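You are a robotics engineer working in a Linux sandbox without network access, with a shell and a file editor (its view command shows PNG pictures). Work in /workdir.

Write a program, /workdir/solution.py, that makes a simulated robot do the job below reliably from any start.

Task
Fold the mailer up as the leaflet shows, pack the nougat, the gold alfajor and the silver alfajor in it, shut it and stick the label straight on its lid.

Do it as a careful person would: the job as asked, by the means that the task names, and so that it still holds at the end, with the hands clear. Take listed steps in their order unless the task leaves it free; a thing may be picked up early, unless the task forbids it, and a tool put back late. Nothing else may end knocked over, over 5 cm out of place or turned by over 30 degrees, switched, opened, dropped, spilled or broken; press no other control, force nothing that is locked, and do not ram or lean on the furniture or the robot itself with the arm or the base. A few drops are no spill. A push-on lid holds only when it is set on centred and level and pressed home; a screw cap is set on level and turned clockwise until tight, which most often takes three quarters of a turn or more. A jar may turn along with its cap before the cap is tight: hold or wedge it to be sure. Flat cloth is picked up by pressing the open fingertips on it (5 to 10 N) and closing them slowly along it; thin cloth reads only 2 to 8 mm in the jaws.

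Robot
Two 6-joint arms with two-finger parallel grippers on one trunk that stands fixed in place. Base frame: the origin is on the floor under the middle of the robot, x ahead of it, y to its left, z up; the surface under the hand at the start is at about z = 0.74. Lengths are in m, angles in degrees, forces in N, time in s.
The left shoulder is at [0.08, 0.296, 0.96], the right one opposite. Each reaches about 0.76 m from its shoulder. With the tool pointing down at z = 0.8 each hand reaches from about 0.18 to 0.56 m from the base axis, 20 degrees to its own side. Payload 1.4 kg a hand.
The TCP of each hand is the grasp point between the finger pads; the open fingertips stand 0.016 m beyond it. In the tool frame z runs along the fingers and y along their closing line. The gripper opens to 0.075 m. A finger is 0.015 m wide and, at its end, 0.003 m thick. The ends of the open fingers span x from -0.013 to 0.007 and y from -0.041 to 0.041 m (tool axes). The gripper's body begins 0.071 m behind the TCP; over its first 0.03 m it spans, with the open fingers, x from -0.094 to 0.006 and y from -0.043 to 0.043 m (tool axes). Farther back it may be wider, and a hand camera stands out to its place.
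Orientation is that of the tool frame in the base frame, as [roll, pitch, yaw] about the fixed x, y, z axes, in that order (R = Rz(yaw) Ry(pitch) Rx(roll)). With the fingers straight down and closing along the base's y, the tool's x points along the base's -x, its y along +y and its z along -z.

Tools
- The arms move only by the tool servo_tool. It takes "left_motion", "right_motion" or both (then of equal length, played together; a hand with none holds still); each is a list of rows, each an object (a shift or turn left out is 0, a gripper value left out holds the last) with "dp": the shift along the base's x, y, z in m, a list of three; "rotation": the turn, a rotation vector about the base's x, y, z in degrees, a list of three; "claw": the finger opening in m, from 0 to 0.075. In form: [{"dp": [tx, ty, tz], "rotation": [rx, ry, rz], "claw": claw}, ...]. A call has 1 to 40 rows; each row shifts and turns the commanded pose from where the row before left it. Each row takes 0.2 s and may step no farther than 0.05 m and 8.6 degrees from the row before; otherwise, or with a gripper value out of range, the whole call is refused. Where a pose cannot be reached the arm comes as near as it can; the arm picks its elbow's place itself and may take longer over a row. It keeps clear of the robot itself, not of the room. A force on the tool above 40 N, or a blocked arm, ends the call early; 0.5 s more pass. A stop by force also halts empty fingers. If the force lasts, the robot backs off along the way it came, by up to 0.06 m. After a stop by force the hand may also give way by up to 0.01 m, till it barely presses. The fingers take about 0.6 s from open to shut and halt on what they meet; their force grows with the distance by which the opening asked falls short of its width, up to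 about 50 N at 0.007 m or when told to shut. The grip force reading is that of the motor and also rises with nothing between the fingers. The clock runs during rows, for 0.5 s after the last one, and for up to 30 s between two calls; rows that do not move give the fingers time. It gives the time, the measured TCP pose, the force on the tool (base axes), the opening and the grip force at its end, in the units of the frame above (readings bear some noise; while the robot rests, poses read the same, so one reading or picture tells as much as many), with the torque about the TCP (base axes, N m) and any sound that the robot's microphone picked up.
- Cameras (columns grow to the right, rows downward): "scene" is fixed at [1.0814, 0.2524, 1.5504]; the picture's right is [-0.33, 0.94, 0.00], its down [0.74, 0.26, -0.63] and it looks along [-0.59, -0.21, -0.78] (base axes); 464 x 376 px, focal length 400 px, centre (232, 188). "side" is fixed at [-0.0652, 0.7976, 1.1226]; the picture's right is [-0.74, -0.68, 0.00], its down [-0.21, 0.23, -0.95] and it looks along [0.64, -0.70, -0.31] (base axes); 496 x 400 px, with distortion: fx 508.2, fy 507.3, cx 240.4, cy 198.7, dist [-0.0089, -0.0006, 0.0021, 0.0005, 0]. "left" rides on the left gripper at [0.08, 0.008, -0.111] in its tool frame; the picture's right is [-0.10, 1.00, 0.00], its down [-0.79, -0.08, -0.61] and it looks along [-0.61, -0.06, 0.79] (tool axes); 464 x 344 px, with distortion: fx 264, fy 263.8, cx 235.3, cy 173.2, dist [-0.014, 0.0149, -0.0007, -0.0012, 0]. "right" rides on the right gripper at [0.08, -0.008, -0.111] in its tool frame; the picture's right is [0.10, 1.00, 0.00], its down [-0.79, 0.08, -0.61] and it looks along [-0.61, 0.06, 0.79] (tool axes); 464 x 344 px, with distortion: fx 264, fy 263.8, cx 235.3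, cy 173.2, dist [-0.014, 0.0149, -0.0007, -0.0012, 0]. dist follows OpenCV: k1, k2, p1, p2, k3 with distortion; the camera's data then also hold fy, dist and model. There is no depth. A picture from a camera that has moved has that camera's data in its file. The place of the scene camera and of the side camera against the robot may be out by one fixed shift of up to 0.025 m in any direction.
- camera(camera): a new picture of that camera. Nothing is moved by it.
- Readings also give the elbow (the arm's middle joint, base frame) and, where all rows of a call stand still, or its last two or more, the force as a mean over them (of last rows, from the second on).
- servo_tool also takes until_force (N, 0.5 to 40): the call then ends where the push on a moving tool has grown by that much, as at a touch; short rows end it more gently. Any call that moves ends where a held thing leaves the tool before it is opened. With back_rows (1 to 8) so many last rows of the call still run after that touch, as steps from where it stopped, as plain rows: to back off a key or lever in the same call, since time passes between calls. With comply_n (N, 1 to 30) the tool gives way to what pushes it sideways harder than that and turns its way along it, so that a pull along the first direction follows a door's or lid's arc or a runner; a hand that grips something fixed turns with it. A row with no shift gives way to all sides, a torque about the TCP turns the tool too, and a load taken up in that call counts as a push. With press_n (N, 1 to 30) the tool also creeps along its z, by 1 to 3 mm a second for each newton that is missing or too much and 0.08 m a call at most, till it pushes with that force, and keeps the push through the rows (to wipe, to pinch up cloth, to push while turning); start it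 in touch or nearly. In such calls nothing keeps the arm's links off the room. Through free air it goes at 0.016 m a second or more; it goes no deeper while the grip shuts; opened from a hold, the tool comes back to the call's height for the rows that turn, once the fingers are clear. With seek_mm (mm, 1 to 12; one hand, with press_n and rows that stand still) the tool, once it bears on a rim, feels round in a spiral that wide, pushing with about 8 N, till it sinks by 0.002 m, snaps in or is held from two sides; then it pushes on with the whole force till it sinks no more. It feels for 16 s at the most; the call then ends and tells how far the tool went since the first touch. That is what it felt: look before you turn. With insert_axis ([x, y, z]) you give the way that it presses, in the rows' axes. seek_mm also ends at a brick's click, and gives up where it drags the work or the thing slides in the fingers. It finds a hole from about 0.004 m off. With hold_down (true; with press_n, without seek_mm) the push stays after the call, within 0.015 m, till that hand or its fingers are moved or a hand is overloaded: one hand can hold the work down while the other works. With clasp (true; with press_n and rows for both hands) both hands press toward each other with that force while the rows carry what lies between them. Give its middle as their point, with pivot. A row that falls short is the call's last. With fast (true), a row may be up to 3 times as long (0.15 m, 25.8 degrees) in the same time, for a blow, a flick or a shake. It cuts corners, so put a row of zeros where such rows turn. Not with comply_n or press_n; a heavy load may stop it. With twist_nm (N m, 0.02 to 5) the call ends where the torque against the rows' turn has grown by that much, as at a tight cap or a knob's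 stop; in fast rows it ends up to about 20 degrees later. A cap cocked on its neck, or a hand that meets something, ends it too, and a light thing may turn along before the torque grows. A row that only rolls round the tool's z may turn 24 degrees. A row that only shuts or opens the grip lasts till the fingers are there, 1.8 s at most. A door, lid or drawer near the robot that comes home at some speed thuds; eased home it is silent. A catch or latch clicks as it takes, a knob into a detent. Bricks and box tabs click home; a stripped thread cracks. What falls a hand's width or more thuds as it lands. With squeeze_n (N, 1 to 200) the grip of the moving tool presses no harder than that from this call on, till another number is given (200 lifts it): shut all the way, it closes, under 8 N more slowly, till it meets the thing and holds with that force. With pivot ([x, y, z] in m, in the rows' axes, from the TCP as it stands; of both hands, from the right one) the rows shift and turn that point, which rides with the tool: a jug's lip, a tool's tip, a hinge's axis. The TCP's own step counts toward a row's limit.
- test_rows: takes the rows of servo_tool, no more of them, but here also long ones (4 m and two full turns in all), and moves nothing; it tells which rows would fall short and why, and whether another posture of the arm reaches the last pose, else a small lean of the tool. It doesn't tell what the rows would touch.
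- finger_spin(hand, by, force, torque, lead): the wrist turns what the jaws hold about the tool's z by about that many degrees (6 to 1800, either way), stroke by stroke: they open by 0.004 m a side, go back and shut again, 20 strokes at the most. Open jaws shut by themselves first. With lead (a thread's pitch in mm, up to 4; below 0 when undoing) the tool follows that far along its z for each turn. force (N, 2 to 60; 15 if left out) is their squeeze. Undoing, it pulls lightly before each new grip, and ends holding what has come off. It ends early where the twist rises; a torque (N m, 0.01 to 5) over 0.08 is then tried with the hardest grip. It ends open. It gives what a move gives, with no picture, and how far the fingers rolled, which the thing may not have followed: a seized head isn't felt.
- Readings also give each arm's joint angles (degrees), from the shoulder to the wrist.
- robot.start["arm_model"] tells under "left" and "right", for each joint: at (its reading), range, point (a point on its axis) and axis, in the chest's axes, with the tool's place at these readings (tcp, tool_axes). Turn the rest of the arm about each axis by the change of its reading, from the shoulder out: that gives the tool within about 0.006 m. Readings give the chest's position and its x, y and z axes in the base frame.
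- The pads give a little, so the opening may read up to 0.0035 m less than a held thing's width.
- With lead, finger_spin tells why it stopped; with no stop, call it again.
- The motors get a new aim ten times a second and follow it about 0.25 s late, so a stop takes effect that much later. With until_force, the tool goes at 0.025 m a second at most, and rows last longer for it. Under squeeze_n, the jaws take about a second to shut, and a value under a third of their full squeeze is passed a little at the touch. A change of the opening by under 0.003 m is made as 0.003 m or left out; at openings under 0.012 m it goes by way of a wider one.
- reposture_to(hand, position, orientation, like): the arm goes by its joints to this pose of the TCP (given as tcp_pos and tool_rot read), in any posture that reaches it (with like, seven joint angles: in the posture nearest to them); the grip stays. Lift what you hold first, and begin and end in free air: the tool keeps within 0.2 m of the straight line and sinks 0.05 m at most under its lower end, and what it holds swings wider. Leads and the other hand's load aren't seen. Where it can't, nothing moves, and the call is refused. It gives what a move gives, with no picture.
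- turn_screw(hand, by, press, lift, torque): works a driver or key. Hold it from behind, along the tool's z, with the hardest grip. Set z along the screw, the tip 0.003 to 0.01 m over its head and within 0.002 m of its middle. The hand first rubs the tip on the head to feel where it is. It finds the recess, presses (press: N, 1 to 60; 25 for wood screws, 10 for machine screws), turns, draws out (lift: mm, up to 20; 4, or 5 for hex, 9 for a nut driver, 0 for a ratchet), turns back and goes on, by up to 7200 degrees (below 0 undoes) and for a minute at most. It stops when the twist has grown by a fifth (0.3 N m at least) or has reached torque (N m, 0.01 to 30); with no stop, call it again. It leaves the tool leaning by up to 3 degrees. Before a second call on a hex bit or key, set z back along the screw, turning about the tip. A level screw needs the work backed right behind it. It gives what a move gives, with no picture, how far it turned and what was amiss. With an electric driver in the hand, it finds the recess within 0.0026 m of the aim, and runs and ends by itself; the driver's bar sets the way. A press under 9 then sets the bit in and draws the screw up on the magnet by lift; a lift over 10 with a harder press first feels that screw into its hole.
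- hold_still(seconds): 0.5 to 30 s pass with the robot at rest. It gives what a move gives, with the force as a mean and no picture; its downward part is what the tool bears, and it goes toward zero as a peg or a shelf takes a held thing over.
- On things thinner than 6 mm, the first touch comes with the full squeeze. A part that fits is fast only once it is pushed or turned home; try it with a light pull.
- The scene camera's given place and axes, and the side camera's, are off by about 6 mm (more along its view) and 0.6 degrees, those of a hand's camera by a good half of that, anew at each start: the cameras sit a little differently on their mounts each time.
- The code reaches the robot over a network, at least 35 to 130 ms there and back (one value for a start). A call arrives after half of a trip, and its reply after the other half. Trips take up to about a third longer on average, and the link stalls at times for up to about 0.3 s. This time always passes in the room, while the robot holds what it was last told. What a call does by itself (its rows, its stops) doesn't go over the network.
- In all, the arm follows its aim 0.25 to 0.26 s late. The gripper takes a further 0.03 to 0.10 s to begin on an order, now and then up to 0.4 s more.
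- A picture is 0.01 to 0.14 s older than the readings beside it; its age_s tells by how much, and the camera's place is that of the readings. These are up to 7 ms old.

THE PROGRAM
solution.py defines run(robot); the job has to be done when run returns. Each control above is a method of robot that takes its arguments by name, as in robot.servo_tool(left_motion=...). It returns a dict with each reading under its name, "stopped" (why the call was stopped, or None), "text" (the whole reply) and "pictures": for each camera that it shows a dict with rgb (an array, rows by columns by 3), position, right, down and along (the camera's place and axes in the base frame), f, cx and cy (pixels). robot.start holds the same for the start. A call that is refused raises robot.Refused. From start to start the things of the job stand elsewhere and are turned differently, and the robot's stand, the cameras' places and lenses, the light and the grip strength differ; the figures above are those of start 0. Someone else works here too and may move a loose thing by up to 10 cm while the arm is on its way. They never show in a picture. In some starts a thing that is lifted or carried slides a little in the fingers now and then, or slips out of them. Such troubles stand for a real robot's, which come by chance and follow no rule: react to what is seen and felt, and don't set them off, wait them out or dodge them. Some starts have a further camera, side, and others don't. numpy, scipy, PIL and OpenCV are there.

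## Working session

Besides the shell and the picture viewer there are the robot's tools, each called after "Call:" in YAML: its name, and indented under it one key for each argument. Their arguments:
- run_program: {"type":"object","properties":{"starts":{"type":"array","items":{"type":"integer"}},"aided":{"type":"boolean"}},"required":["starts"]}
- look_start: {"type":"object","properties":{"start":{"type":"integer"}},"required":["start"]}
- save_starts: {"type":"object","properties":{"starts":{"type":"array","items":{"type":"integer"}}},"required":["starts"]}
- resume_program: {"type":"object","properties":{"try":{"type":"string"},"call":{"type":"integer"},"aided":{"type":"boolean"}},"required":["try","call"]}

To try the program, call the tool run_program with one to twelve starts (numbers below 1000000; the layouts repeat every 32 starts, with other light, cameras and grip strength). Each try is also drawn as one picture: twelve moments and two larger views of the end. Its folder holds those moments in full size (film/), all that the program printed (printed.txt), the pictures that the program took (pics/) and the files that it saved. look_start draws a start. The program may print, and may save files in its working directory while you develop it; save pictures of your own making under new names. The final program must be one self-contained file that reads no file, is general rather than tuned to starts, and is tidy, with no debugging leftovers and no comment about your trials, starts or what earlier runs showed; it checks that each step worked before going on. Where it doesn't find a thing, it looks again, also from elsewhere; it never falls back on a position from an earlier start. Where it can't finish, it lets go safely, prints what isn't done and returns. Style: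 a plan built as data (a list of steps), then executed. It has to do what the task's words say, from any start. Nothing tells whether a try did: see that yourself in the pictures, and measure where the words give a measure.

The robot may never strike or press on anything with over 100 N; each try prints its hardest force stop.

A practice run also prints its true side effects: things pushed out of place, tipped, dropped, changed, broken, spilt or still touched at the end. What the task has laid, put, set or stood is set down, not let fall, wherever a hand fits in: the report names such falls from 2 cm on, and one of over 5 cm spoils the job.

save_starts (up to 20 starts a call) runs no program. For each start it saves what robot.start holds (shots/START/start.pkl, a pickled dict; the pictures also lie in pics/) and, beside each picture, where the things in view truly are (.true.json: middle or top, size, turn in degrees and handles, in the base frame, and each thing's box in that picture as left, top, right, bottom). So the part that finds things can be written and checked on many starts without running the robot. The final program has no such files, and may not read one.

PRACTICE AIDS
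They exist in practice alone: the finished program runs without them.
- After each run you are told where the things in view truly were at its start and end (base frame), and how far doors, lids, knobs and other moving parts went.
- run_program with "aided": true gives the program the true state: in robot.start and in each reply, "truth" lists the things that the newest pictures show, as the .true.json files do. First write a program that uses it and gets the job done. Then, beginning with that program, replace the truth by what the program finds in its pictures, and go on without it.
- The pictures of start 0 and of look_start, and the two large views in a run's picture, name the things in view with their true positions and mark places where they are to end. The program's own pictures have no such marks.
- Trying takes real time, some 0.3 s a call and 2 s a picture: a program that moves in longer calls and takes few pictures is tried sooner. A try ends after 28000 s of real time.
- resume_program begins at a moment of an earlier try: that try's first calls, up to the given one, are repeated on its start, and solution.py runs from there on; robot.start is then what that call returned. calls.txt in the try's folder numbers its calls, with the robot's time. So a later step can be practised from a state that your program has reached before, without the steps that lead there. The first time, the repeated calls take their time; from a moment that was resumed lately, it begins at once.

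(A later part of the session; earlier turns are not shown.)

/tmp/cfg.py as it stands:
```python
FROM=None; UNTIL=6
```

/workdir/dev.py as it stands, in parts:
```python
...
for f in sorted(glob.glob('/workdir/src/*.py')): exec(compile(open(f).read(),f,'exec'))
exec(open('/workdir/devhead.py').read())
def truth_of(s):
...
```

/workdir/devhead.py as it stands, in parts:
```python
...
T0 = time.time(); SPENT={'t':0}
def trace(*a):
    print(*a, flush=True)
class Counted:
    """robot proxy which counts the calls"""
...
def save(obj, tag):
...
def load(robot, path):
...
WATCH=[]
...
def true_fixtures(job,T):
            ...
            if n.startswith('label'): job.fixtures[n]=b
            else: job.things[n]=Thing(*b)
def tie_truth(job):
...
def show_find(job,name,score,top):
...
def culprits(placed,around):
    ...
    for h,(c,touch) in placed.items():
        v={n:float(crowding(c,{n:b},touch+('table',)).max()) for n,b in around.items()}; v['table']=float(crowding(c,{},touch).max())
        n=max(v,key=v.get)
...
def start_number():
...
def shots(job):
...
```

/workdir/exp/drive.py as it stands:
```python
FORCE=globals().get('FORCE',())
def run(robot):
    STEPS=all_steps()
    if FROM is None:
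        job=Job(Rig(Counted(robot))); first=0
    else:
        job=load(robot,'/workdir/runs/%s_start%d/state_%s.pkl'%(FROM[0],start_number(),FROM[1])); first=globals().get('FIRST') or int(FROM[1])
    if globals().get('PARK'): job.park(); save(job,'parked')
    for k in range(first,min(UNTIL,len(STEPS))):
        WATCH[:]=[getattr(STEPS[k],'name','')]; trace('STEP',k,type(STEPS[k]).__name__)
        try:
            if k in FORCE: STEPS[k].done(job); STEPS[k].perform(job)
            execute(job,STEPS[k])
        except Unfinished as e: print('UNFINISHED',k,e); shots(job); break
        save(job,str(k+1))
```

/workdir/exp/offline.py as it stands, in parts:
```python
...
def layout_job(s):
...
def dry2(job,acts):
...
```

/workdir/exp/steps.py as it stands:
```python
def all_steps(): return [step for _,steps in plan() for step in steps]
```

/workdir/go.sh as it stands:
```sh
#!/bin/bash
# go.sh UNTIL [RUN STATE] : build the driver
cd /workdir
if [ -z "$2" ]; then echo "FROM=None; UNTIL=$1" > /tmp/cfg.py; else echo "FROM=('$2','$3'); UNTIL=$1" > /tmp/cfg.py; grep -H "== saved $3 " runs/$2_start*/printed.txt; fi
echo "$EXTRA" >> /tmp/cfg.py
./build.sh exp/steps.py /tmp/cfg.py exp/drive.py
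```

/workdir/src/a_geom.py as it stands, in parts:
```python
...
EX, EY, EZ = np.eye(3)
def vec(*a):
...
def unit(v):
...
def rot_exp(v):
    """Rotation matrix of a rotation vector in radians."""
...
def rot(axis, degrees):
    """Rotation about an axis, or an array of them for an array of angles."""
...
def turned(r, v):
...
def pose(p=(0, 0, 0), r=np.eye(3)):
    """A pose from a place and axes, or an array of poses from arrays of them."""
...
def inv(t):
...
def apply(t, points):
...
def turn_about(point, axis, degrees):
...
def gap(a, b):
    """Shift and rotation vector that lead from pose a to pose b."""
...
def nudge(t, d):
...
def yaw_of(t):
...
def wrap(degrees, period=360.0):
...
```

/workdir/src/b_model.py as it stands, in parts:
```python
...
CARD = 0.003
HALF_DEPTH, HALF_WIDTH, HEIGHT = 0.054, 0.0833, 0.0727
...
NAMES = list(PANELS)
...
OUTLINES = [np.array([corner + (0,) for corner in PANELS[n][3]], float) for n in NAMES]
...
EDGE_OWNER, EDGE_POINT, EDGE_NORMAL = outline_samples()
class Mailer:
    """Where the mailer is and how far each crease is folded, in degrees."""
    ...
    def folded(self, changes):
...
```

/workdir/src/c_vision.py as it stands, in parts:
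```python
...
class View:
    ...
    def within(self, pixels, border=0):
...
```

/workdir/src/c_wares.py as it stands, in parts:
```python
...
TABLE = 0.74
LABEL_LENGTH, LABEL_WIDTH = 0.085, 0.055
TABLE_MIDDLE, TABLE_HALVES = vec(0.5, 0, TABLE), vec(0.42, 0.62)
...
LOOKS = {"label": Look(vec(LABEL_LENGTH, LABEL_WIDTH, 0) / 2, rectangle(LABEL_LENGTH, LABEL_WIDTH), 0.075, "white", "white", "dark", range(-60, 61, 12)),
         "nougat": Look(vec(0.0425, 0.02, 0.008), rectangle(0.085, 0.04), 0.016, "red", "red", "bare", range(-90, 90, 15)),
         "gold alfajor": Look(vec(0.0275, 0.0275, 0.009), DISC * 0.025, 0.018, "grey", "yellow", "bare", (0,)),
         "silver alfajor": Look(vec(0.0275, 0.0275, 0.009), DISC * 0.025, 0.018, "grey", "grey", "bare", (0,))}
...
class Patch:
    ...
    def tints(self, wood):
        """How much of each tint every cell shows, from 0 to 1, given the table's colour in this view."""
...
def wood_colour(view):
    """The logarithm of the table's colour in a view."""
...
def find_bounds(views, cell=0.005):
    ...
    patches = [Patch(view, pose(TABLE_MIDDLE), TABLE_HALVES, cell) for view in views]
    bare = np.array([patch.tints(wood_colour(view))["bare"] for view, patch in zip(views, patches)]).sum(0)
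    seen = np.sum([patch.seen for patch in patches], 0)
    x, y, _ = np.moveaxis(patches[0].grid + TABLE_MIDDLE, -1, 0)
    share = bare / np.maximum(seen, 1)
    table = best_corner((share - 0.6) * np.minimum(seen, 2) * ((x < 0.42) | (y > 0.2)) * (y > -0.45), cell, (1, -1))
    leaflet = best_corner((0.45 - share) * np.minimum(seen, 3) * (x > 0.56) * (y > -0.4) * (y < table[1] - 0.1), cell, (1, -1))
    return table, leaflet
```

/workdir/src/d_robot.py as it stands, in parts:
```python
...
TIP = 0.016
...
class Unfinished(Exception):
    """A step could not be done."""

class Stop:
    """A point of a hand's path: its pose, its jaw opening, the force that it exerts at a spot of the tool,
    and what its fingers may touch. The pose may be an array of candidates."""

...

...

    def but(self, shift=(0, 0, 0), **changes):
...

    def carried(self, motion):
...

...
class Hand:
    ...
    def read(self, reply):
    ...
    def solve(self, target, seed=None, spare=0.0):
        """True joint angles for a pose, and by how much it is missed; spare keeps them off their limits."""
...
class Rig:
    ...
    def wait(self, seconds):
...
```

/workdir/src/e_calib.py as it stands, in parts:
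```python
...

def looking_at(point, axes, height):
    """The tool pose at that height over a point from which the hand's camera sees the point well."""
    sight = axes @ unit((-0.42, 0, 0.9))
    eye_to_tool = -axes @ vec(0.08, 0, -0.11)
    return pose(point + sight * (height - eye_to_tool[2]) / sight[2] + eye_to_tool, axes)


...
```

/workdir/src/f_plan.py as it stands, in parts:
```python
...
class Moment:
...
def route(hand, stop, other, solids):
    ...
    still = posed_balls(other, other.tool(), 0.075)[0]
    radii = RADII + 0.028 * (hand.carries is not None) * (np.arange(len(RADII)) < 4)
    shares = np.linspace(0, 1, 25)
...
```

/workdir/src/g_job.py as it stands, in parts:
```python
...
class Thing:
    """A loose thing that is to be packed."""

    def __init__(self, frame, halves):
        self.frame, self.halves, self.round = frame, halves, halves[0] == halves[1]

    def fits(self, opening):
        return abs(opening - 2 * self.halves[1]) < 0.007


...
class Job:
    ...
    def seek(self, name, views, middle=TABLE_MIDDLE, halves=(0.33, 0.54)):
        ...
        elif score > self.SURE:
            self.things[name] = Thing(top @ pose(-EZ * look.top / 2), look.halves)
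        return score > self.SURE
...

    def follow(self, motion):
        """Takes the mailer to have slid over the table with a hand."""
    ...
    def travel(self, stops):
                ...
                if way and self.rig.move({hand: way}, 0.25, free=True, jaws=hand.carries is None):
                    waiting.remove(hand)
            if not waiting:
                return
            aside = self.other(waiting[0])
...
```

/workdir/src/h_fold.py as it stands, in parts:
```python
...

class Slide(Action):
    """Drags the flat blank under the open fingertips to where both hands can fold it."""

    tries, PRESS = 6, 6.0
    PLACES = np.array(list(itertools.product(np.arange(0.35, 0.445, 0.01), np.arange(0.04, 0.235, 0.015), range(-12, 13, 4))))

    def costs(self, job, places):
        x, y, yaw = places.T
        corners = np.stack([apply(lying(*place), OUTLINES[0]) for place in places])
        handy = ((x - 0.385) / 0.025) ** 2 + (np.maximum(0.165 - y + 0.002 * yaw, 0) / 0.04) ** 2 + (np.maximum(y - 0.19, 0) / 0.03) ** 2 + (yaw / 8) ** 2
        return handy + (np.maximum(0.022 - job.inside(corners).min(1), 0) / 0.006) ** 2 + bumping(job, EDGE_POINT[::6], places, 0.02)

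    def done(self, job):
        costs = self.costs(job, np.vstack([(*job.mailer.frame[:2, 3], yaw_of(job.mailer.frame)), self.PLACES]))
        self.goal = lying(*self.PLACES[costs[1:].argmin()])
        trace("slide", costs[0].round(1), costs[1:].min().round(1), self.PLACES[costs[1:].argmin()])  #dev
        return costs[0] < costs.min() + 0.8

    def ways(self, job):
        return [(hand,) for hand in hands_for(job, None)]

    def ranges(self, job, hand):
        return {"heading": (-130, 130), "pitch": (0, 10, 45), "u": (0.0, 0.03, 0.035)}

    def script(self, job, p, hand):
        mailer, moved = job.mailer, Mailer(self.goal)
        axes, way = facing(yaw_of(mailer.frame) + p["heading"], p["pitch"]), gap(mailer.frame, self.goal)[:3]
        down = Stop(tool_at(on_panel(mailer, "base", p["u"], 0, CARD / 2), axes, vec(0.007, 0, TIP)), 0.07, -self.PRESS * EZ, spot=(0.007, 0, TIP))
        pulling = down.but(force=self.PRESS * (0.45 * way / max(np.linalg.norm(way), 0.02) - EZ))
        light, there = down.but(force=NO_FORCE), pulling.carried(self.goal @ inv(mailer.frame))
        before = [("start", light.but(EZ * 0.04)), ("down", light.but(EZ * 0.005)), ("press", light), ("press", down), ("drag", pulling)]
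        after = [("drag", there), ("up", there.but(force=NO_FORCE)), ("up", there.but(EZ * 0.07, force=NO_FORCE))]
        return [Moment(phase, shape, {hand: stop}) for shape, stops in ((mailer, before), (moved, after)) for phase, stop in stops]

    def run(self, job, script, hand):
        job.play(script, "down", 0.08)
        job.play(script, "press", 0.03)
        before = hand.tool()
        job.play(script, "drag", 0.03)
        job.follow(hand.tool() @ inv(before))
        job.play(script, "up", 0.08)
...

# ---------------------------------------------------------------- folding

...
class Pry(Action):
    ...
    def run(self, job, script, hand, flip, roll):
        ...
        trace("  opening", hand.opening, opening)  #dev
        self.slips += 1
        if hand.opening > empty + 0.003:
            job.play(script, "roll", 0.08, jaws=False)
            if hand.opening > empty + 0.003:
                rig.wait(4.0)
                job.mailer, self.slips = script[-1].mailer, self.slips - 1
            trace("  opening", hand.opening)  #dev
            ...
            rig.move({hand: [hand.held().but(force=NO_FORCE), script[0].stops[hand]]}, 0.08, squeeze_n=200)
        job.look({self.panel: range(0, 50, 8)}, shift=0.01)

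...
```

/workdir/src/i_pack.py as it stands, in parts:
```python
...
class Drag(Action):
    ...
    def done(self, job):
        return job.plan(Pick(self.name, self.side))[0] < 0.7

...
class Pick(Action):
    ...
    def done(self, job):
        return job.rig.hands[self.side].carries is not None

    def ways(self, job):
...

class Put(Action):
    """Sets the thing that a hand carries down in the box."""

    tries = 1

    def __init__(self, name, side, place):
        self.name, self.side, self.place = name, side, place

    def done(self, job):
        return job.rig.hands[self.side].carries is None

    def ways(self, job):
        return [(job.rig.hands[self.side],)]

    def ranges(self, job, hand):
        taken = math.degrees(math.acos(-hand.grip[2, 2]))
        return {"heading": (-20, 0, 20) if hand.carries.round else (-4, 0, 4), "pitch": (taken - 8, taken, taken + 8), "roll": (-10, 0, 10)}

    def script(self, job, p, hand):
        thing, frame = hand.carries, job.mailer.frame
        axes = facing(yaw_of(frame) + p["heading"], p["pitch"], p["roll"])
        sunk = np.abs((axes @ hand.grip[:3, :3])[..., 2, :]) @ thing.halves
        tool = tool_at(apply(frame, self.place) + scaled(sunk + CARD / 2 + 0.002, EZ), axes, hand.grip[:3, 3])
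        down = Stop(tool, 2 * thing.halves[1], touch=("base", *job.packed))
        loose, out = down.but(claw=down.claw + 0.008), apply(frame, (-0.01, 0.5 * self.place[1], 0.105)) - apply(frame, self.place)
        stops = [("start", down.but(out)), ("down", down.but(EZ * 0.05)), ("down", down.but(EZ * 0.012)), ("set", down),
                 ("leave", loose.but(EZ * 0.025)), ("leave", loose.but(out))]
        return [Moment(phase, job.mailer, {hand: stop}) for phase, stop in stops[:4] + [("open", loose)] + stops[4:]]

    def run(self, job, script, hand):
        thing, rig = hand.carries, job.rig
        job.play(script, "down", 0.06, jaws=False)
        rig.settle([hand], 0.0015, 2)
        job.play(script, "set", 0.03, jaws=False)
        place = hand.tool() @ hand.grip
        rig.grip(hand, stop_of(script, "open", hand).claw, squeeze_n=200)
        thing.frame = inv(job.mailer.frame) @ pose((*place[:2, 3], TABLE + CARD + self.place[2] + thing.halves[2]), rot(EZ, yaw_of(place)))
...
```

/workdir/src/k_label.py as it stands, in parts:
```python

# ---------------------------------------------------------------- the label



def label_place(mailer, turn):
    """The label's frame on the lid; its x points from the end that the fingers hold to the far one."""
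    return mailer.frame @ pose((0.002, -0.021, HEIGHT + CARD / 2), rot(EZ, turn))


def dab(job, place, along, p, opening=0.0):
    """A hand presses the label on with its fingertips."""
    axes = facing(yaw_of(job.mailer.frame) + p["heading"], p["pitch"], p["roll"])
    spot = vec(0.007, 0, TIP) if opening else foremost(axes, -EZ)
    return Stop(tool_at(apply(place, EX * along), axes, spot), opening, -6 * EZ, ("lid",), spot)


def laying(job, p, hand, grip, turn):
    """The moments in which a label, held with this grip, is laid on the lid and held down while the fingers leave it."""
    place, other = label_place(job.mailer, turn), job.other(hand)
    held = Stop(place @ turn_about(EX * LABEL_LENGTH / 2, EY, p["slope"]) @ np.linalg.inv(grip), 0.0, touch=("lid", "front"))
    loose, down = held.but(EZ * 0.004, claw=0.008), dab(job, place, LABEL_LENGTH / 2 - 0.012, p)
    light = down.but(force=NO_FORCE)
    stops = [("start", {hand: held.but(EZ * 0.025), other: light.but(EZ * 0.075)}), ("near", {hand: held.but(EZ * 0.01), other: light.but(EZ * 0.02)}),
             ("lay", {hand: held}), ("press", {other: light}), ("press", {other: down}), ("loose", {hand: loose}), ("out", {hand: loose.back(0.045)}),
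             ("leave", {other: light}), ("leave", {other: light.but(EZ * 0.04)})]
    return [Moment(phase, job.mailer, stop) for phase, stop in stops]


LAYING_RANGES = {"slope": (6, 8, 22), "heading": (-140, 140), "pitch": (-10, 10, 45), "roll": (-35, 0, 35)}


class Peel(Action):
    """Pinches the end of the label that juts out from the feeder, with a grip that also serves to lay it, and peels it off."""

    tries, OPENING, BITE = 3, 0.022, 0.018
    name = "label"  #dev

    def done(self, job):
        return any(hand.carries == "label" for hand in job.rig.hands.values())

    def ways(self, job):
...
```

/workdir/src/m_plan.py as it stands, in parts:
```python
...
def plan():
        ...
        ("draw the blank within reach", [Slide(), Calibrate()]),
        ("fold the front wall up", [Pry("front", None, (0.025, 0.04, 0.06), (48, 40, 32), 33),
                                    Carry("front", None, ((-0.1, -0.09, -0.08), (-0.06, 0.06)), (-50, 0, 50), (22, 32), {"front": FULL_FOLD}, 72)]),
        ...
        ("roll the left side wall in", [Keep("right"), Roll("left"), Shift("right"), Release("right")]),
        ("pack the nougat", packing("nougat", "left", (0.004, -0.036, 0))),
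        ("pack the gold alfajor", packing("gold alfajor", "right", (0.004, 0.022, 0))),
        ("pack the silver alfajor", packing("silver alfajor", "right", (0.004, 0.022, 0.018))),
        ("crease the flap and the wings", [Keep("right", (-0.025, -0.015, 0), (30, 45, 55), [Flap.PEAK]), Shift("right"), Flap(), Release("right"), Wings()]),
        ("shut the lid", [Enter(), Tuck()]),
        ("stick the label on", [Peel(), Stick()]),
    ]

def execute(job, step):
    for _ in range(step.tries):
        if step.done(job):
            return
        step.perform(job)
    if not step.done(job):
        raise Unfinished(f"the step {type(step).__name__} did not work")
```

View /workdir/v/a.png

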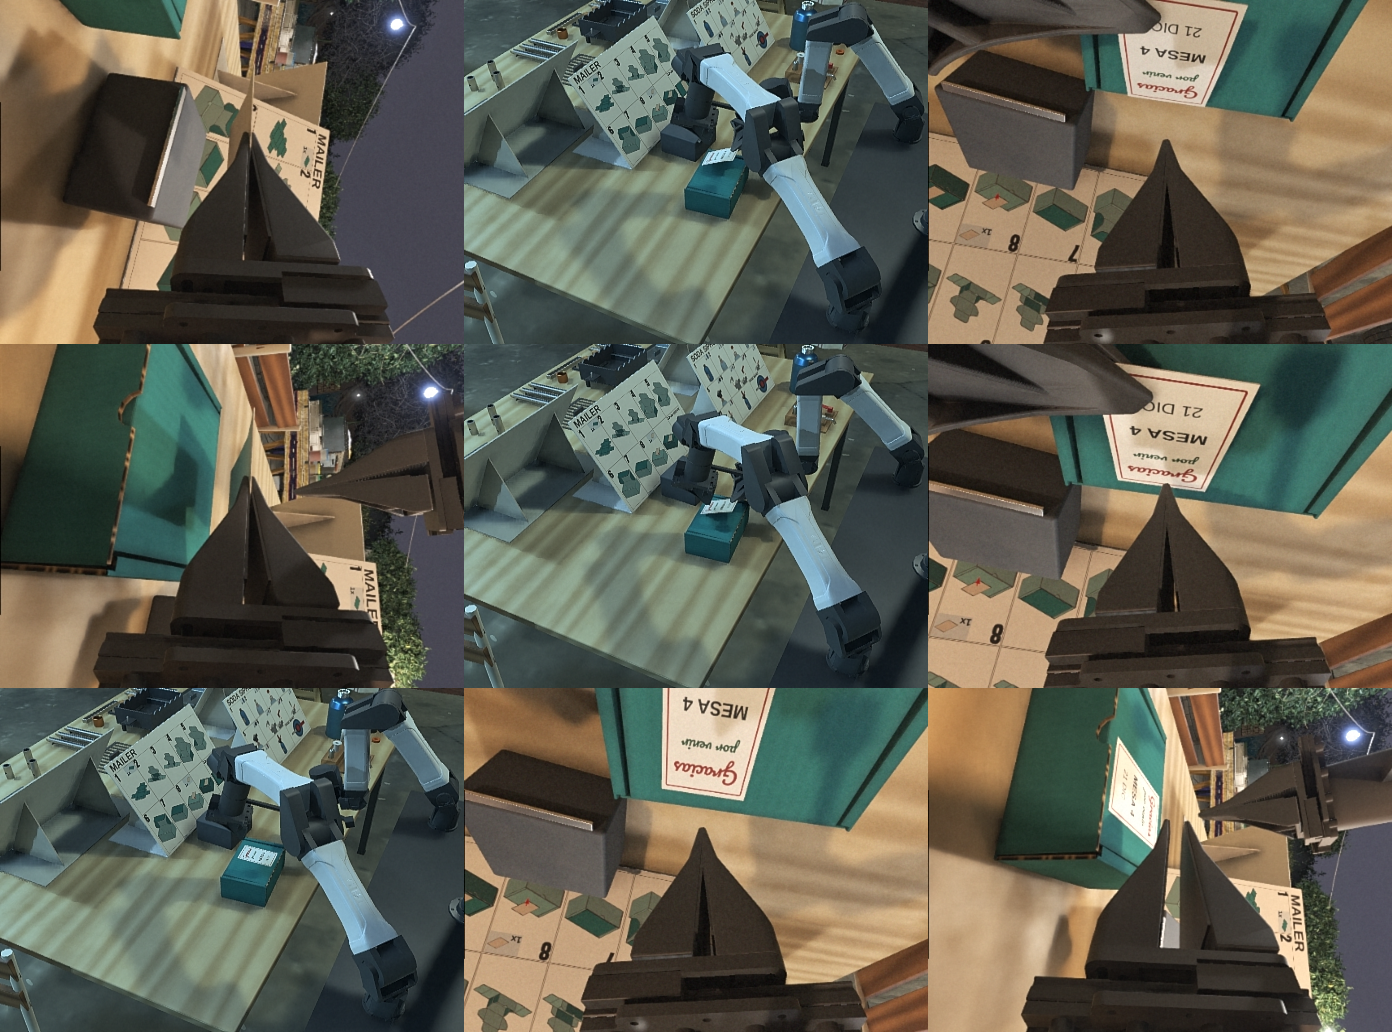

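```bash
cd /workdir && cp -r src /tmp/src_ctx13 && python3 - <<'E'
import re
def sub(path, old, new, count=1):
    s=open(path).read(); assert s.count(old)>=1, (path, old[:60]); assert count!=1 or s.count(old)==1, (path,'many',old[:60]); open(path,'w').write(s.replace(old,new))
# ---- bounds
sub('src/c_wares.py','''    bare = np.array([patch.tints(wood_colour(view))["bare"] for view, patch in zip(views, patches)]).sum(0)
    seen = np.sum([patch.seen for patch in patches], 0)
    x, y, _ = np.moveaxis(patches[0].grid + TABLE_MIDDLE, -1, 0)
    share = bare / np.maximum(seen, 1)
''','''    x, y, _ = np.moveaxis(patches[0].grid + TABLE_MIDDLE, -1, 0)
    # A camera that is nearer than the edge takes the table's front face for a part of its top.
    trust = [patch.seen * np.where((x < view.pose[0, 3] + 0.01) | (x > 0.4), 1, 0.2) for view, patch in zip(views, patches)]
    seen = np.sum(trust, 0)
    share = sum(weight * patch.tints(wood_colour(view))["bare"] for weight, view, patch in zip(trust, views, patches)) / np.maximum(seen, 0.1)
''')
# ---- looking
sub('src/e_calib.py','''def looking_at(point, axes, height):
    """The tool pose at that height over a point from which the hand's camera sees the point well."""
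    sight = axes @ unit((-0.42, 0, 0.9))
    eye_to_tool = -axes @ vec(0.08, 0, -0.11)
    return pose(point + sight * (height - eye_to_tool[2]) / sight[2] + eye_to_tool, axes)
''','''def looking_at(point, axes, height, slant=0.42):
    """The tool pose at that height over a point from which the hand's camera sees the point well."""
    sight, eye_to_tool = turned(axes, (-slant, 0, 0.9)), -turned(axes, (0.08, 0, -0.11))
    return pose(point + sight * (height - eye_to_tool[..., 2:]) / sight[..., 2:] + eye_to_tool, axes)
''')
# ---- slide
s=open('src/h_fold.py').read()
a=s.index('class Slide(Action):'); b=s.index('# ---------------------------------------------------------------- folding')
s=s[:a]+'''class Slide(Action):
    """Drags the blank under the open fingertips to where both hands can fold it. The fingertips slip, so it follows only in part."""

    tries, PRESS, FOLLOWS = 7, 6.0, vec(0.6, 0.6, 1, 1, 1, 0.42)
    PLACES = np.array(list(itertools.product(np.arange(0.35, 0.445, 0.01), np.arange(0.04, 0.235, 0.015), range(-12, 13, 4))))
    strokes = 0

    def costs(self, job, places):
        x, y, yaw = places.T
        corners = np.stack([apply(lying(*place), OUTLINES[0]) for place in places])
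        handy = ((x - 0.385) / 0.025) ** 2 + (np.maximum(0.165 - y + 0.002 * yaw, 0) / 0.04) ** 2 + (np.maximum(y - 0.19, 0) / 0.03) ** 2 + (yaw / 8) ** 2
        return handy + (np.maximum(0.022 - job.inside(corners).min(1), 0) / 0.006) ** 2 + bumping(job, EDGE_POINT[::6], places, 0.02)

    def done(self, job):
        costs = self.costs(job, np.vstack([(*job.mailer.frame[:2, 3], yaw_of(job.mailer.frame)), self.PLACES]))
        self.goal = lying(*self.PLACES[costs[1:].argmin()])
        trace("slide", costs[0].round(1), costs[1:].min().round(1), self.PLACES[costs[1:].argmin()])  #dev
        return costs[0] < costs.min() + 0.5 + 0.1 * self.strokes ** 2

    def ways(self, job):
        return [(hand,) for hand in hands_for(job, None)]

    def ranges(self, job, hand):
        return {"heading": (-130, 130), "pitch": (0, 10, 45), "u": (-0.01, 0.02, 0.035)}

    def script(self, job, p, hand):
        mailer = job.mailer
        stroke = gap(mailer.frame, self.goal) / self.FOLLOWS
        stroke = np.r_[stroke[:3] * min(1, 0.16 / max(np.linalg.norm(stroke[:3]), 0.01)), np.clip(stroke[3:], -0.8, 0.8)]
        moved, slip = Mailer(nudge(mailer.frame, stroke * self.FOLLOWS), mailer.angles), (stroke * (1 - self.FOLLOWS))[:3]
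        axes, point, spot = facing(yaw_of(mailer.frame) + p["heading"], p["pitch"]), on_panel(mailer, "base", p["u"], 0, CARD / 2) - slip / 2, vec(0.007, 0, TIP)
        down = Stop(tool_at(point, axes, spot), 0.07, -self.PRESS * EZ, spot=spot)
        pulling = down.but(force=self.PRESS * (0.45 * stroke[:3] / max(np.linalg.norm(stroke[:3]), 0.02) - EZ))
        light, there = down.but(force=NO_FORCE), pulling.but(tool=tool_at(point + stroke[:3], rot_exp(stroke[3:]) @ axes, spot))
        before = [("start", light.but(EZ * 0.04)), ("down", light.but(EZ * 0.005)), ("press", light), ("press", down), ("drag", pulling)]
        after = [("drag", there), ("up", there.but(force=NO_FORCE)), ("up", there.but(EZ * 0.07, force=NO_FORCE))]
        return [Moment(phase, shape, {hand: stop}) for shape, stops in ((mailer, before), (moved, after)) for phase, stop in stops]

    def run(self, job, script, hand):
        job.play(script, "down", 0.08)
        job.play(script, "press", 0.03)
        job.play(script, "drag", 0.03)
        job.play(script, "up", 0.08)
        job.mailer, self.strokes = script[-1].mailer, self.strokes + 1
        job.look(shift=0.025, turn=6, reach=40)


'''+s[b:]
open('src/h_fold.py','w').write(s)
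sub('src/h_fold.py','''        self.slips += 1
        if hand.opening > empty + 0.003:
            job.play(script, "roll", 0.08, jaws=False)
            if hand.opening > empty + 0.003:
''','''        self.slips += 1
        steep = job.mailer[self.panel] > 18
        if steep or hand.opening > empty + 0.003:
            job.play(script, "roll", 0.08, jaws=False)
            if steep or hand.opening > empty + 0.003:
''')
sub('src/h_fold.py','job.look({self.panel: range(0, 50, 8)}, shift=0.01)','job.look({self.panel: range(0, 66, 8)}, shift=0.01)')
sub('src/m_plan.py','(48, 40, 32), 33)','(48, 40, 32), 30)')
# ---- job
sub('src/d_robot.py','''class Stop:
''','''class Slipped(Unfinished):
    """A thing has left the fingers; its stage can start over."""


class Stop:
''')
sub('src/g_job.py','''    """A loose thing that is to be packed."""

    def __init__(self, frame, halves):
        self.frame, self.halves, self.round = frame, halves, halves[0] == halves[1]

    def fits(self, opening):
        return abs(opening - 2 * self.halves[1]) < 0.007
''','''    """A loose thing that is to be packed, or the label."""

    def __init__(self, name, frame):
        self.name, self.frame, self.halves = name, frame, LOOKS[name].halves
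        self.round = self.halves[0] == self.halves[1]

    def fits(self, opening):
        """Whether jaws that are this far open may be holding it."""
        return 0.0001 < opening < 0.0012 if self.name == "label" else abs(opening - 2 * self.halves[1]) < 0.007
''')
sub('src/g_job.py','Thing(top @ pose(-EZ * look.top / 2), look.halves)','Thing(name, top @ pose(-EZ * look.top / 2))')
sub('src/g_job.py','''    def follow(self, motion):''','''    def rest(self, thing, place):
        """The frame, in that of the mailer, in which a thing comes to lie when it is let down at a place in the box."""
        under = [other.frame[2, 3] + other.halves[2] for other in self.packed.values()
                 if distances(vec(*place[:2, 3], other.frame[2, 3]), {other: (other.frame, other.halves)})[0] < thing.halves[1] - 0.01]
        return pose((*place[:2, 3], max(under + [CARD / 2]) + thing.halves[2]), rot(EZ, yaw_of(place)))

    def let_go(self, hand):
        """Takes the thing that a hand carried to lie below that hand, in the box or on the table."""
        thing, place = hand.carries, hand.tool() @ hand.grip
        within, hand.carries = inv(self.mailer.frame) @ place, None
        if thing.name == "label":
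            return
        if (np.abs(within[:2, 3]) < (HALF_DEPTH, HALF_WIDTH)).all():
            self.packed[thing.name] = Thing(thing.name, self.rest(thing, within))
        else:
            self.things[thing.name] = Thing(thing.name, pose((*place[:2, 3], TABLE + thing.halves[2]), rot(EZ, yaw_of(place))))

    def check_grip(self, hand):
        """Raises Slipped, with the hand lifted clear, if it has lost what it carried."""
        if hand.carries is None or hand.carries.fits(hand.opening):
            return
        name = hand.carries.name
        self.let_go(hand)
        self.rig.move({hand: Stop(hand.goal, 0.02).but(EZ * max(TABLE + 0.13 - hand.goal[2, 3], 0))}, 0.08, squeeze_n=200)
        if name in self.things:
            self.find(name)
        raise Slipped(f"the {name} slips from the fingers")

    def follow(self, motion):''')
sub('src/g_job.py','''                    waiting.remove(hand)
''','''                    waiting.remove(hand)
                self.check_grip(hand)
''')
sub('src/f_plan.py','radii = RADII + 0.028 * (hand.carries is not None) * (np.arange(len(RADII)) < 4)','radii = RADII + (hand.carries.halves[0] if hand.carries else 0) * (np.arange(len(RADII)) < 4)')
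# ---- pack
sub('src/i_pack.py','return job.plan(Pick(self.name, self.side))[0] < 0.7','return self.name not in job.things or job.plan(Pick(self.name, self.side))[0] < 0.7')
sub('src/i_pack.py','''        return job.rig.hands[self.side].carries is not None
''','''        return self.name not in job.things
''')
s=open('src/i_pack.py').read()
a=s.index('class Put(Action):')
s=s[:a]+'''class Put(Action):
    """Sets the thing that a hand carries down in the box."""

    def __init__(self, name, side, place):
        self.name, self.side, self.place = name, side, pose((*place, 0))

    def done(self, job):
        return self.name in job.packed

    def ways(self, job):
        return [(job.rig.hands[self.side],)]

    def ranges(self, job, hand):
        taken = math.degrees(math.acos(-hand.grip[2, 2]))
        return {"heading": (-20, 0, 20) if hand.carries.round else (-4, 0, 4), "pitch": (taken - 8, taken, taken + 8), "roll": (-10, 0, 10)}

    def script(self, job, p, hand):
        thing, frame = hand.carries, job.mailer.frame
        axes, place = facing(yaw_of(frame) + p["heading"], p["pitch"], p["roll"]), job.rest(thing, self.place)[:3, 3]
        slanted = np.abs((axes @ hand.grip[:3, :3])[..., 2, :]) @ thing.halves - thing.halves[2]
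        tool = tool_at(apply(frame, place) + scaled(slanted + 0.002, EZ), axes, hand.grip[:3, 3])
        down = Stop(tool, 2 * thing.halves[1], touch=("base", *job.packed))
        loose, out = down.but(claw=down.claw + 0.008), apply(frame, (-0.01, 0.5 * place[1], 0.115)) - apply(frame, place)
        stops = [("start", down.but(out)), ("down", down.but(EZ * 0.05)), ("down", down.but(EZ * 0.012)), ("set", down), ("open", loose),
                 ("leave", loose.but(EZ * 0.025)), ("leave", loose.but(out))]
        return [Moment(phase, job.mailer, {hand: stop}) for phase, stop in stops]

    def run(self, job, script, hand):
        job.play(script, "down", 0.06, jaws=False)
        job.rig.settle([hand], 0.0015, 2)
        job.check_grip(hand)
        job.play(script, "set", 0.03, jaws=False)
        job.let_go(hand)
        job.rig.grip(hand, stop_of(script, "open", hand).claw, squeeze_n=200)
        job.play(script, "leave", 0.06)
'''
open('src/i_pack.py','w').write(s)
sub('src/m_plan.py','(0.004, -0.036, 0)','(0.004, -0.036)'); sub('src/m_plan.py','(0.004, 0.022, 0))','(0.004, 0.022))'); sub('src/m_plan.py','(0.004, 0.022, 0.018)','(0.004, 0.022)')
sub('src/m_plan.py','[Peel(), Stick()]','[Inspect(), Peel(), Stick(), Smooth()]')
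s=open('src/m_plan.py').read()
s=s[:s.index('def execute(')]+'''def execute(job, step):
    for _ in range(step.tries):
        if step.done(job):
            return
        step.perform(job)
    if not step.done(job):
        raise Unfinished(f"the step {type(step).__name__} did not work")


def carry_out(job, steps, tries=3):
    """Executes the steps of a stage in their order, and starts over when a thing slips from the fingers."""
    try:
        for step in steps:
            execute(job, step)
    except Slipped:
        if tries == 1:
            raise
        carry_out(job, steps, tries - 1)


def stand_clear(job):
    """Sets down what the hands still carry, lets go of the mailer and parks the hands."""
    rig = job.rig
    for hand in rig.hands.values():
        if hand.carries:
            place = hand.carries.frame
            job.travel({hand: Stop(place @ inv(hand.grip)).but(EZ * 0.06)})
            rig.move({hand: Stop(hand.goal).but(-EZ * 0.058)}, 0.04, jaws=False)
            hand.carries = None
        if hand in job.kept or hand.goal[2, 3] < TABLE + 0.12:
            rig.move({hand: Stop(hand.goal)}, 0.05, jaws=False)
            rig.grip(hand, hand.opening + 0.012, squeeze_n=200)
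            rig.move({hand: Stop(hand.goal).but(EZ * 0.07)}, 0.06)
    job.kept = []
    if job.mailer:
        job.park()


def run(robot):
    job, stages = Job(Rig(robot)), plan()
    try:
        while stages:
            carry_out(job, stages[0][1])
            stages.pop(0)
    except (Unfinished, robot.Refused) as trouble:
        print(f"Stopped, as {trouble}. Not done: {'; '.join(name for name, _ in stages)}.")
    try:
        stand_clear(job)
    except (Unfinished, robot.Refused) as trouble:
        print(f"The hands are not parked, as {trouble}.")
'''
open('src/m_plan.py','w').write(s)
open('src/k_label.py','w').write('''

# ---------------------------------------------------------------- the label
# Its x points from the end that the fingers hold to the far one.

LABEL_OVER_BOX = LOOKS["label"]._replace(ground="bare", turns=(-12, 0, 12))
UPRIGHT_RANGES = {"heading": (-140, 140), "pitch": (-10, 10, 32), "roll": (-28, 0, 28)}
LAYING_RANGES = {"slope": (6, 8, 22), **UPRIGHT_RANGES}


def upright(job, p):
    return facing(yaw_of(job.mailer.frame) + p["heading"], p["pitch"], p["roll"])


def label_place(mailer, turn):
    return mailer.frame @ pose((0.002, -0.021, HEIGHT + CARD / 2), rot(EZ, turn))


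def dab(point, axes):
    """The shut fingertips press the label on at a point."""
    spot = foremost(axes, -EZ)
    return Stop(tool_at(point, axes, spot), 0.0, -6 * EZ, ("lid",), spot)


def laying(job, p, hand, grip, turn):
    """The moments in which a label, held with this grip, is laid on the lid and held down while the fingers leave it."""
    place, other, axes = label_place(job.mailer, turn), job.other(hand), upright(job, p)
    held = Stop(place @ turn_about(EX * LABEL_LENGTH / 2, EY, p["slope"]) @ np.linalg.inv(grip), 0.0, touch=("lid", "front"))
    loose, down = held.but(EZ * 0.003, claw=0.008), dab(apply(place, EX * (LABEL_LENGTH / 2 - 0.013)), axes)
    light, watching = down.but(force=NO_FORCE), Stop(looking_at(place[:3, 3] + EZ * 0.05, axes, 0.11, 0.3), 0.0)
    stops = [("start", {hand: held.but(EZ * 0.045), other: watching}), ("near", {hand: held.but(EZ * 0.03), other: light.but(EZ * 0.075)}),
             ("near", {hand: held.but(EZ * 0.014), other: light.but(EZ * 0.03)}), ("lay", {hand: held}), ("press", {other: light}), ("press", {other: down}),
             ("loose", {hand: loose}), ("out", {hand: loose.back(0.045)}), ("leave", {other: light}), ("leave", {other: light.but(EZ * 0.04)})]
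    return [Moment(phase, job.mailer, stop) for phase, stop in stops]


def label_holder(job):
    return next((hand for hand in job.rig.hands.values() if hand.carries), None)


class Inspect(Action):
    """Takes a close look at the label on its feeder."""

    seen = False

    def done(self, job):
        return self.seen

    def ways(self, job):
        return [(job.rig.right,), (job.rig.left,)]

    def ranges(self, job, hand):
        return UPRIGHT_RANGES

    def look(self, job):
        pass

    def script(self, job, p, hand):
        return [Moment("start", job.mailer, {hand: Stop(looking_at(job.label[:3, 3], upright(job, p), 0.11, 0.3), 0.0)})]

    def run(self, job, script, hand):
        job.find("label")
        self.seen = True


class Peel(Action):
    """Pinches the end of the label that juts out from the feeder, with a grip that also serves to lay it, and lifts it off."""

    tries, bite = 4, 0.015
    name = "label"  #dev

    def done(self, job):
        return label_holder(job) is not None

    def ways(self, job):
        return [(hand, flip, turn) for hand in (job.rig.right, job.rig.left) for turn in (0, 180) for flip in (1, -1)]

    def ranges(self, job, *way):
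        return {"aim": (-92, 92), "dip": (6, 8, 30), "v": (-0.015, 0, 0.015), **LAYING_RANGES}

    def held(self, p, flip, dip):
        """The tool's pose in the label's frame."""
        tip = np.stack(np.broadcast_arrays(self.bite - LABEL_LENGTH / 2 - 0.007 * np.abs(np.sin(np.radians(p["aim"]))), p["v"], 0), -1)
        return tool_at(tip, rot(EZ, p["aim"]) @ rot(EY, dip) @ np.array([flip * EY, flip * EZ, EX]).T, EZ * TIP)

    def script(self, job, p, hand, flip, turn):
        around = Stop(job.label @ self.held(p, flip, p["dip"]), 0.018 + 0.035 * np.tan(np.radians(p["dip"])), touch=("label feeder",))
        shut, along = around.but(claw=0.0), job.label[:3, 0]
        stops = [("start", around.but(-along * 0.03)), ("around", around), ("shut", shut), ("lift", shut.but(EZ * 0.02 - along * 0.003)), ("lift", shut.but(EZ * 0.07 - along * 0.015))]
        later = laying(job, p, hand, np.linalg.inv(self.held(p, flip, 0 * p["dip"])), turn)
        return [Moment(phase, job.mailer, {hand: stop}) for phase, stop in stops] + [Moment("later", job.mailer, later[k].stops) for k in (0, 3, 5, 7)]

    def run(self, job, script, hand, flip, turn):
        rig, label, around = job.rig, Thing("label", job.label), stop_of(script, "around", hand)
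        for back in (0, 0.004, 0.008):
            rig.move({hand: around.but(-job.label[:3, 0] * back)}, 0.04)
            rig.settle([hand], 0.001, 2)
            rig.move({hand: Stop(hand.goal, 0.0)}, 0.02, rest=5)
            trace("  opening", hand.opening)  #dev
            if hand.opening < 0.0012:
                break
            rig.grip(hand, around.claw)
        grip = inv(hand.tool()) @ job.label
        bend = np.cross(grip[:3, 2], EY * np.sign(grip[1, 2]))
        grip = turn_about(EZ * TIP, bend, math.degrees(math.asin(np.linalg.norm(bend)))) @ grip
        if label.fits(hand.opening):
            job.play(script, "lift", 0.04, jaws=False)
        if label.fits(hand.opening):
            hand.carries, hand.grip = label, pose(grip[:3, 3] * (1, 0, 1), grip[:3, :3])
        else:
            rig.grip(hand, around.claw)
            rig.move({hand: script[0].stops[hand]}, 0.04)
            self.bite += 0.002
            Inspect().perform(job)


class Stick(Action):
    """Lays the label on the lid. The other hand holds its far end down while the fingers let go of the near one."""

    name = "label"  #dev

    def done(self, job):
        return label_holder(job) is None

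    def ways(self, job):
        return [(label_holder(job), turn) for turn in (0, 180)]

    def ranges(self, job, *way):
        return LAYING_RANGES

    def look(self, job):
        job.look()
        hand = label_holder(job)
        score, found = spot(job.views(), LABEL_OVER_BOX, hand.tool() @ hand.grip, (0.02, 0.02))
        show_find(job, "label", score, found)  #dev
        if score > job.SURE:
            hand.grip = inv(hand.tool()) @ found

    def script(self, job, p, hand, turn):
        return laying(job, p, hand, hand.grip, turn)

    def run(self, job, script, hand, turn):
        rig = job.rig
        job.play(script, "near", 0.06)
        rig.settle([hand], 0.001, 3)
        job.play(script, "lay", 0.02)
        job.play(script, "press", 0.03)
        rig.wait(1.0)
        job.play(script, "loose", 0.02)
        job.play(script, "out", 0.03)
        hand.carries = None
        job.play(script, "leave", 0.06)


class Smooth(Action):
    """Presses the label on all over with a fingertip, after a look at how it lies."""

    DABS = [(0, 0), (-0.017, 0), (0.017, 0), (0.034, 0.019), (0, 0.019), (-0.034, 0.019), (-0.034, -0.019), (0, -0.019), (0.034, -0.019)]
    place, pressed = None, False
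    name = "label"  #dev

    def done(self, job):
        return self.pressed

    def ways(self, job):
        return [(job.rig.left,), (job.rig.right,)]

    def ranges(self, job, hand):
        return UPRIGHT_RANGES

    def look(self, job):
        job.look()
        score, found = spot(job.views(), LABEL_OVER_BOX, label_place(job.mailer, 0), (0.025, 0.04))
        show_find(job, "label", score, found)  #dev
        self.place = found if score > job.SURE else None

    def script(self, job, p, hand):
        place, axes = label_place(job.mailer, 0) if self.place is None else self.place, upright(job, p)
        stops = [("start", Stop(looking_at(label_place(job.mailer, 0)[:3, 3], axes, 0.11, 0.3), 0.0))]
        for u, v in self.DABS:
            down = dab(apply(place, (u, v, 0)), axes)
            light = down.but(force=NO_FORCE)
            stops += [("dab", stop) for stop in (light.but(EZ * 0.015), light, down, down, down, light, light.but(EZ * 0.015))]
        return [Moment(phase, job.mailer, {hand: stop}) for phase, stop in stops + [("dab", light.but(EZ * 0.06))]]

    def run(self, job, script, hand):
        if self.place is None:
            return
        job.play(script, "dab", 0.045)
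        askew = wrap(yaw_of(self.place) - yaw_of(job.mailer.frame), 180)
        self.pressed = True
        if abs(askew) > 6:
            print(f"The label lies {abs(askew):.0f} degrees askew.")
''')
# ---- dev
sub('devhead.py','''def trace(*a):
    print(*a, flush=True)
''','''LOG=None
def trace(*a):
    print(*a, flush=True, file=LOG)
''')
sub('devhead.py',"job.things[n]=Thing(*b)","job.things[n]=Thing(n,b[0])")
open('exp/drive.py','w').write('''FORCE=globals().get('FORCE',())
def run(robot):
    global LOG
    LOG=open('log.txt','w'); cv2.setNumThreads(1)
    STEPS=all_steps(); BEGIN=[]
    for _,steps in plan(): BEGIN+=[len(BEGIN)]*len(steps)
    if FROM is None:
        job=Job(Rig(Counted(robot))); k=0
    else:
        job=load(robot,'/workdir/runs/%s_start%d/state_%s.pkl'%(FROM[0],start_number(),FROM[1])); k=globals().get('FIRST') or int(FROM[1].rstrip('x'))
    if globals().get('PARK'): job.park(); save(job,'parked')
    slips=0
    while k<min(UNTIL,len(STEPS)):
        WATCH[:]=[getattr(STEPS[k],'name','')]; trace('STEP',k,type(STEPS[k]).__name__)
        try:
            if k in FORCE: STEPS[k].done(job); STEPS[k].perform(job)
            execute(job,STEPS[k])
        except Unfinished as e:
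            trace('UNFINISHED',k,e); print('UNFINISHED',k,type(STEPS[k]).__name__,e)
            if isinstance(e,Slipped) and slips<3: slips+=1; k=BEGIN[k]; continue
            shots(job); break
        except Exception:
            import traceback; trace(traceback.format_exc()); print(traceback.format_exc()[-700:]); shots(job); break
        k+=1; save(job,str(k))
    if k==len(STEPS): stand_clear(job); shots(job)
    print('reached',k,'sim %.0f real %.0f cpu %.0f'%(job.rig.reply['time'],time.time()-T0,time.process_time()))
''')
sub('go.sh','runs/$2_start*/printed.txt','runs/$2_start*/log.txt')
E
./go.sh 99 && cat > /tmp/t.py <<'E'
exec(open('/workdir/exp/offline.py').read().split("if __name__")[0])
import sys
for s in map(int,sys.argv[1:]):
    job=layout_job(s); job.things={}; print('layout',s,job.label[:2,3],round(yaw_of(job.label)))
    class R: n=0
    job.rig.robot=R()
    closed={n:90 for n in NAMES[1:]}
    job.mailer=Mailer(job.mailer.frame).folded(closed); job.mailer.frame=lying(0.40,0.15,0)
    sh=Shift('right'); sh.done(job); job.mailer.frame=sh.goal
    t=time.time(); dry2(job,[Inspect()]); pe=Peel(); worst,p,way=job.plan(pe)
    h=way[0]; h.carries=Thing('label',job.label); h.grip=np.linalg.inv(pe.held(p,way[1],0))
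    dry2(job,[Stick()]); h.carries=None; dry2(job,[Smooth()]); print('  %.0f s'%(time.time()-t))
E
timeout 550 python3 /tmp/t.py 14 0 12 18 23 2>&1 | cut -c1-230
```

```text
layout 14 [ 0.549 -0.16 ] -3
shift 38.2 0.1 [ 0.42  0.   -4.  ]
PLAN Inspect  ['right'] cost 0.00 worst 0.00 1 heading=24.4 pitch=12.4 roll=-0.47 call 0
PLAN Peel label ['right', 1, 0] cost 1.38 worst 0.22 1 aim=21.9 dip=21.8 v=-0.00405 slope=21.2 heading=55.9 pitch=-9.64 roll=-9.61 call 0
PLAN Stick label ['right', 0] cost 0.80 worst 0.21 1 slope=21.4 heading=-7.93 pitch=11.1 roll=-7.79 call 0
PLAN Smooth label ['left'] cost 0.01 worst 0.01 1 heading=28.1 pitch=11.4 roll=-5.73 call 0
  12 s
layout 0 [ 0.529 -0.093] -4
shift 38.2 0.1 [ 0.42  0.   -4.  ]
PLAN Inspect  ['right'] cost 0.00 worst 0.00 1 heading=39 pitch=12.8 roll=-0.815 call 0
PLAN Peel label ['right', 1, 0] cost 1.43 worst 0.28 1 aim=19.7 dip=24.8 v=-0.00911 slope=20.9 heading=-9.35 pitch=13.7 roll=-3.58 call 0
PLAN Stick label ['right', 0] cost 0.80 worst 0.29 1 slope=21 heading=-5.65 pitch=11.1 roll=-8.22 call 0
PLAN Smooth label ['left'] cost 0.01 worst 0.00 1 heading=22.9 pitch=11.9 roll=-5.56 call 0
  10 s
layout 12 [ 0.475 -0.126] 12
shift 38.2 5.1 [ 0.41  0.05 -1.  ]
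PLAN Inspect  ['right'] cost 0.00 worst 0.00 1 heading=48.2 pitch=10.1 roll=-0.0269 call 0
PLAN Peel label ['right', 1, 0] cost 1.14 worst 0.10 1 aim=26 dip=22.9 v=-0.00139 slope=21 heading=-10.2 pitch=9.39 roll=-16.3 call 0
PLAN Stick label ['right', 0] cost 0.69 worst 0.16 1 slope=20.8 heading=-8.82 pitch=9.73 roll=-7.74 call 0
PLAN Smooth label ['left'] cost 0.00 worst 0.00 1 heading=-21.3 pitch=9.99 roll=0.0664 call 0
  10 s
layout 18 [ 0.53  -0.087] -10
shift 38.2 0.1 [ 0.42  0.   -4.  ]
PLAN Inspect  ['right'] cost 0.01 worst 0.00 1 heading=34.6 pitch=13.2 roll=-0.662 call 0
PLAN Peel label ['left', 1, 0] cost 3.02 worst 1.13 8 aim=25.6 dip=17.8 v=-0.015 slope=15.3 heading=-16.1 pitch=13 roll=6.49 call 0
Traceback (most recent call last):
  File "/tmp/t.py", line 10, in <module>
    t=time.time(); dry2(job,[Inspect()]); pe=Peel(); worst,p,way=job.plan(pe)
                                                                 ~~~~~~~~^^^^
  File "/workdir/src/g_job.py", line 167, in plan
    show_plan(self, action, plans, cost, worst, p, way)  #dev
    ~~~~~~~~~^^^^^^^^^^^^^^^^^^^^^^^^^^^^^^^^^^^^^^^^^^
  File "<string>", line 78, in show_plan
  File "/workdir/src/f_plan.py", line 127, in judge
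    trace("  key", moment.phase, [h.name for h in moment.stops], [(round(float(p.max()), 2), int(p.argmax())) for p in parts], culprits(placed, around))  #dev
                                                                                                                               ~~~~~~~~^^^^^^^^^^^^^^^^
  File "<string>", line 96, in culprits
  File "/workdir/src/f_plan.py", line 75, in crowding
    allowed = ON_FINGER[:, None] & np.array([name in touch for name in solids])
              ~~~~~~~~~~~~~~~~~~~^~~~~~~~~~~~~~~~~~~~~~~~~~~~~~~~~~~~~~~~~~~~~~
TypeError: ufunc 'bitwise_and' not supported for the input types, and the inputs could not be safely coerced to any supported types according to the casting rule ''safe''
```

```bash
cd /workdir && sed -i "s/v\['table'\]=float(crowding(c,{},touch).max())/v['table']=float(crowding(c,{'x':TRUNK},touch).max())/" devhead.py && ./go.sh 99 && cat > /tmp/scan.py <<'E'
exec(open('/workdir/exp/offline.py').read().split("if __name__")[0])
import sys
QUIET=True
def tight(job,a):
    worst,p,way=job.plan(a); sc=a.script(job,p,*way)
    for m in sc:
        if m.phase=='later': continue
        job.mailer=m.mailer
        for h,st in m.stops.items(): h.motor=h.solve(st.tool)[0]-h.offset; h.goal=st.tool; h.claw=float(st.claw); h.load=st.load(); h.touch=st.touch
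    if isinstance(a,Keep): job.kept.append(way[0])
    return '%s %.2f'%(type(a).__name__,worst)
for s in map(int,sys.argv[1:]):
    job=layout_job(s); job.things={}
    class R: n=0
    job.rig.robot=R()
    job.mailer=Mailer(lying(0.40,0.15,0)).folded({n:90 for n in NAMES[1:] if not(n in('lid','flap') or 'wing' in n)})
    sh=Shift('right'); sh.done(job); job.mailer.frame=sh.goal; out=[]
    out.append(tight(job,Keep("right", (-0.025, -0.015, 0), (30, 45, 55), [Flap.PEAK]))); out.append(tight(job,Flap())); job.kept=[]
    out.append(tight(job,Wings())); out.append(tight(job,Enter())); job.mailer=job.mailer.folded({'lid':28,**dict.fromkeys(WINGS,85)}); out.append(tight(job,Tuck())); out.append(tight(job,Peel()))
    print('L',s,job.label[:2,3].round(2),round(yaw_of(job.label)),*out,flush=True)
E
(nice -n 19 python3 /tmp/scan.py $(seq 0 31) > /tmp/scan.txt 2>&1 &)
```

```text
(no output)
```

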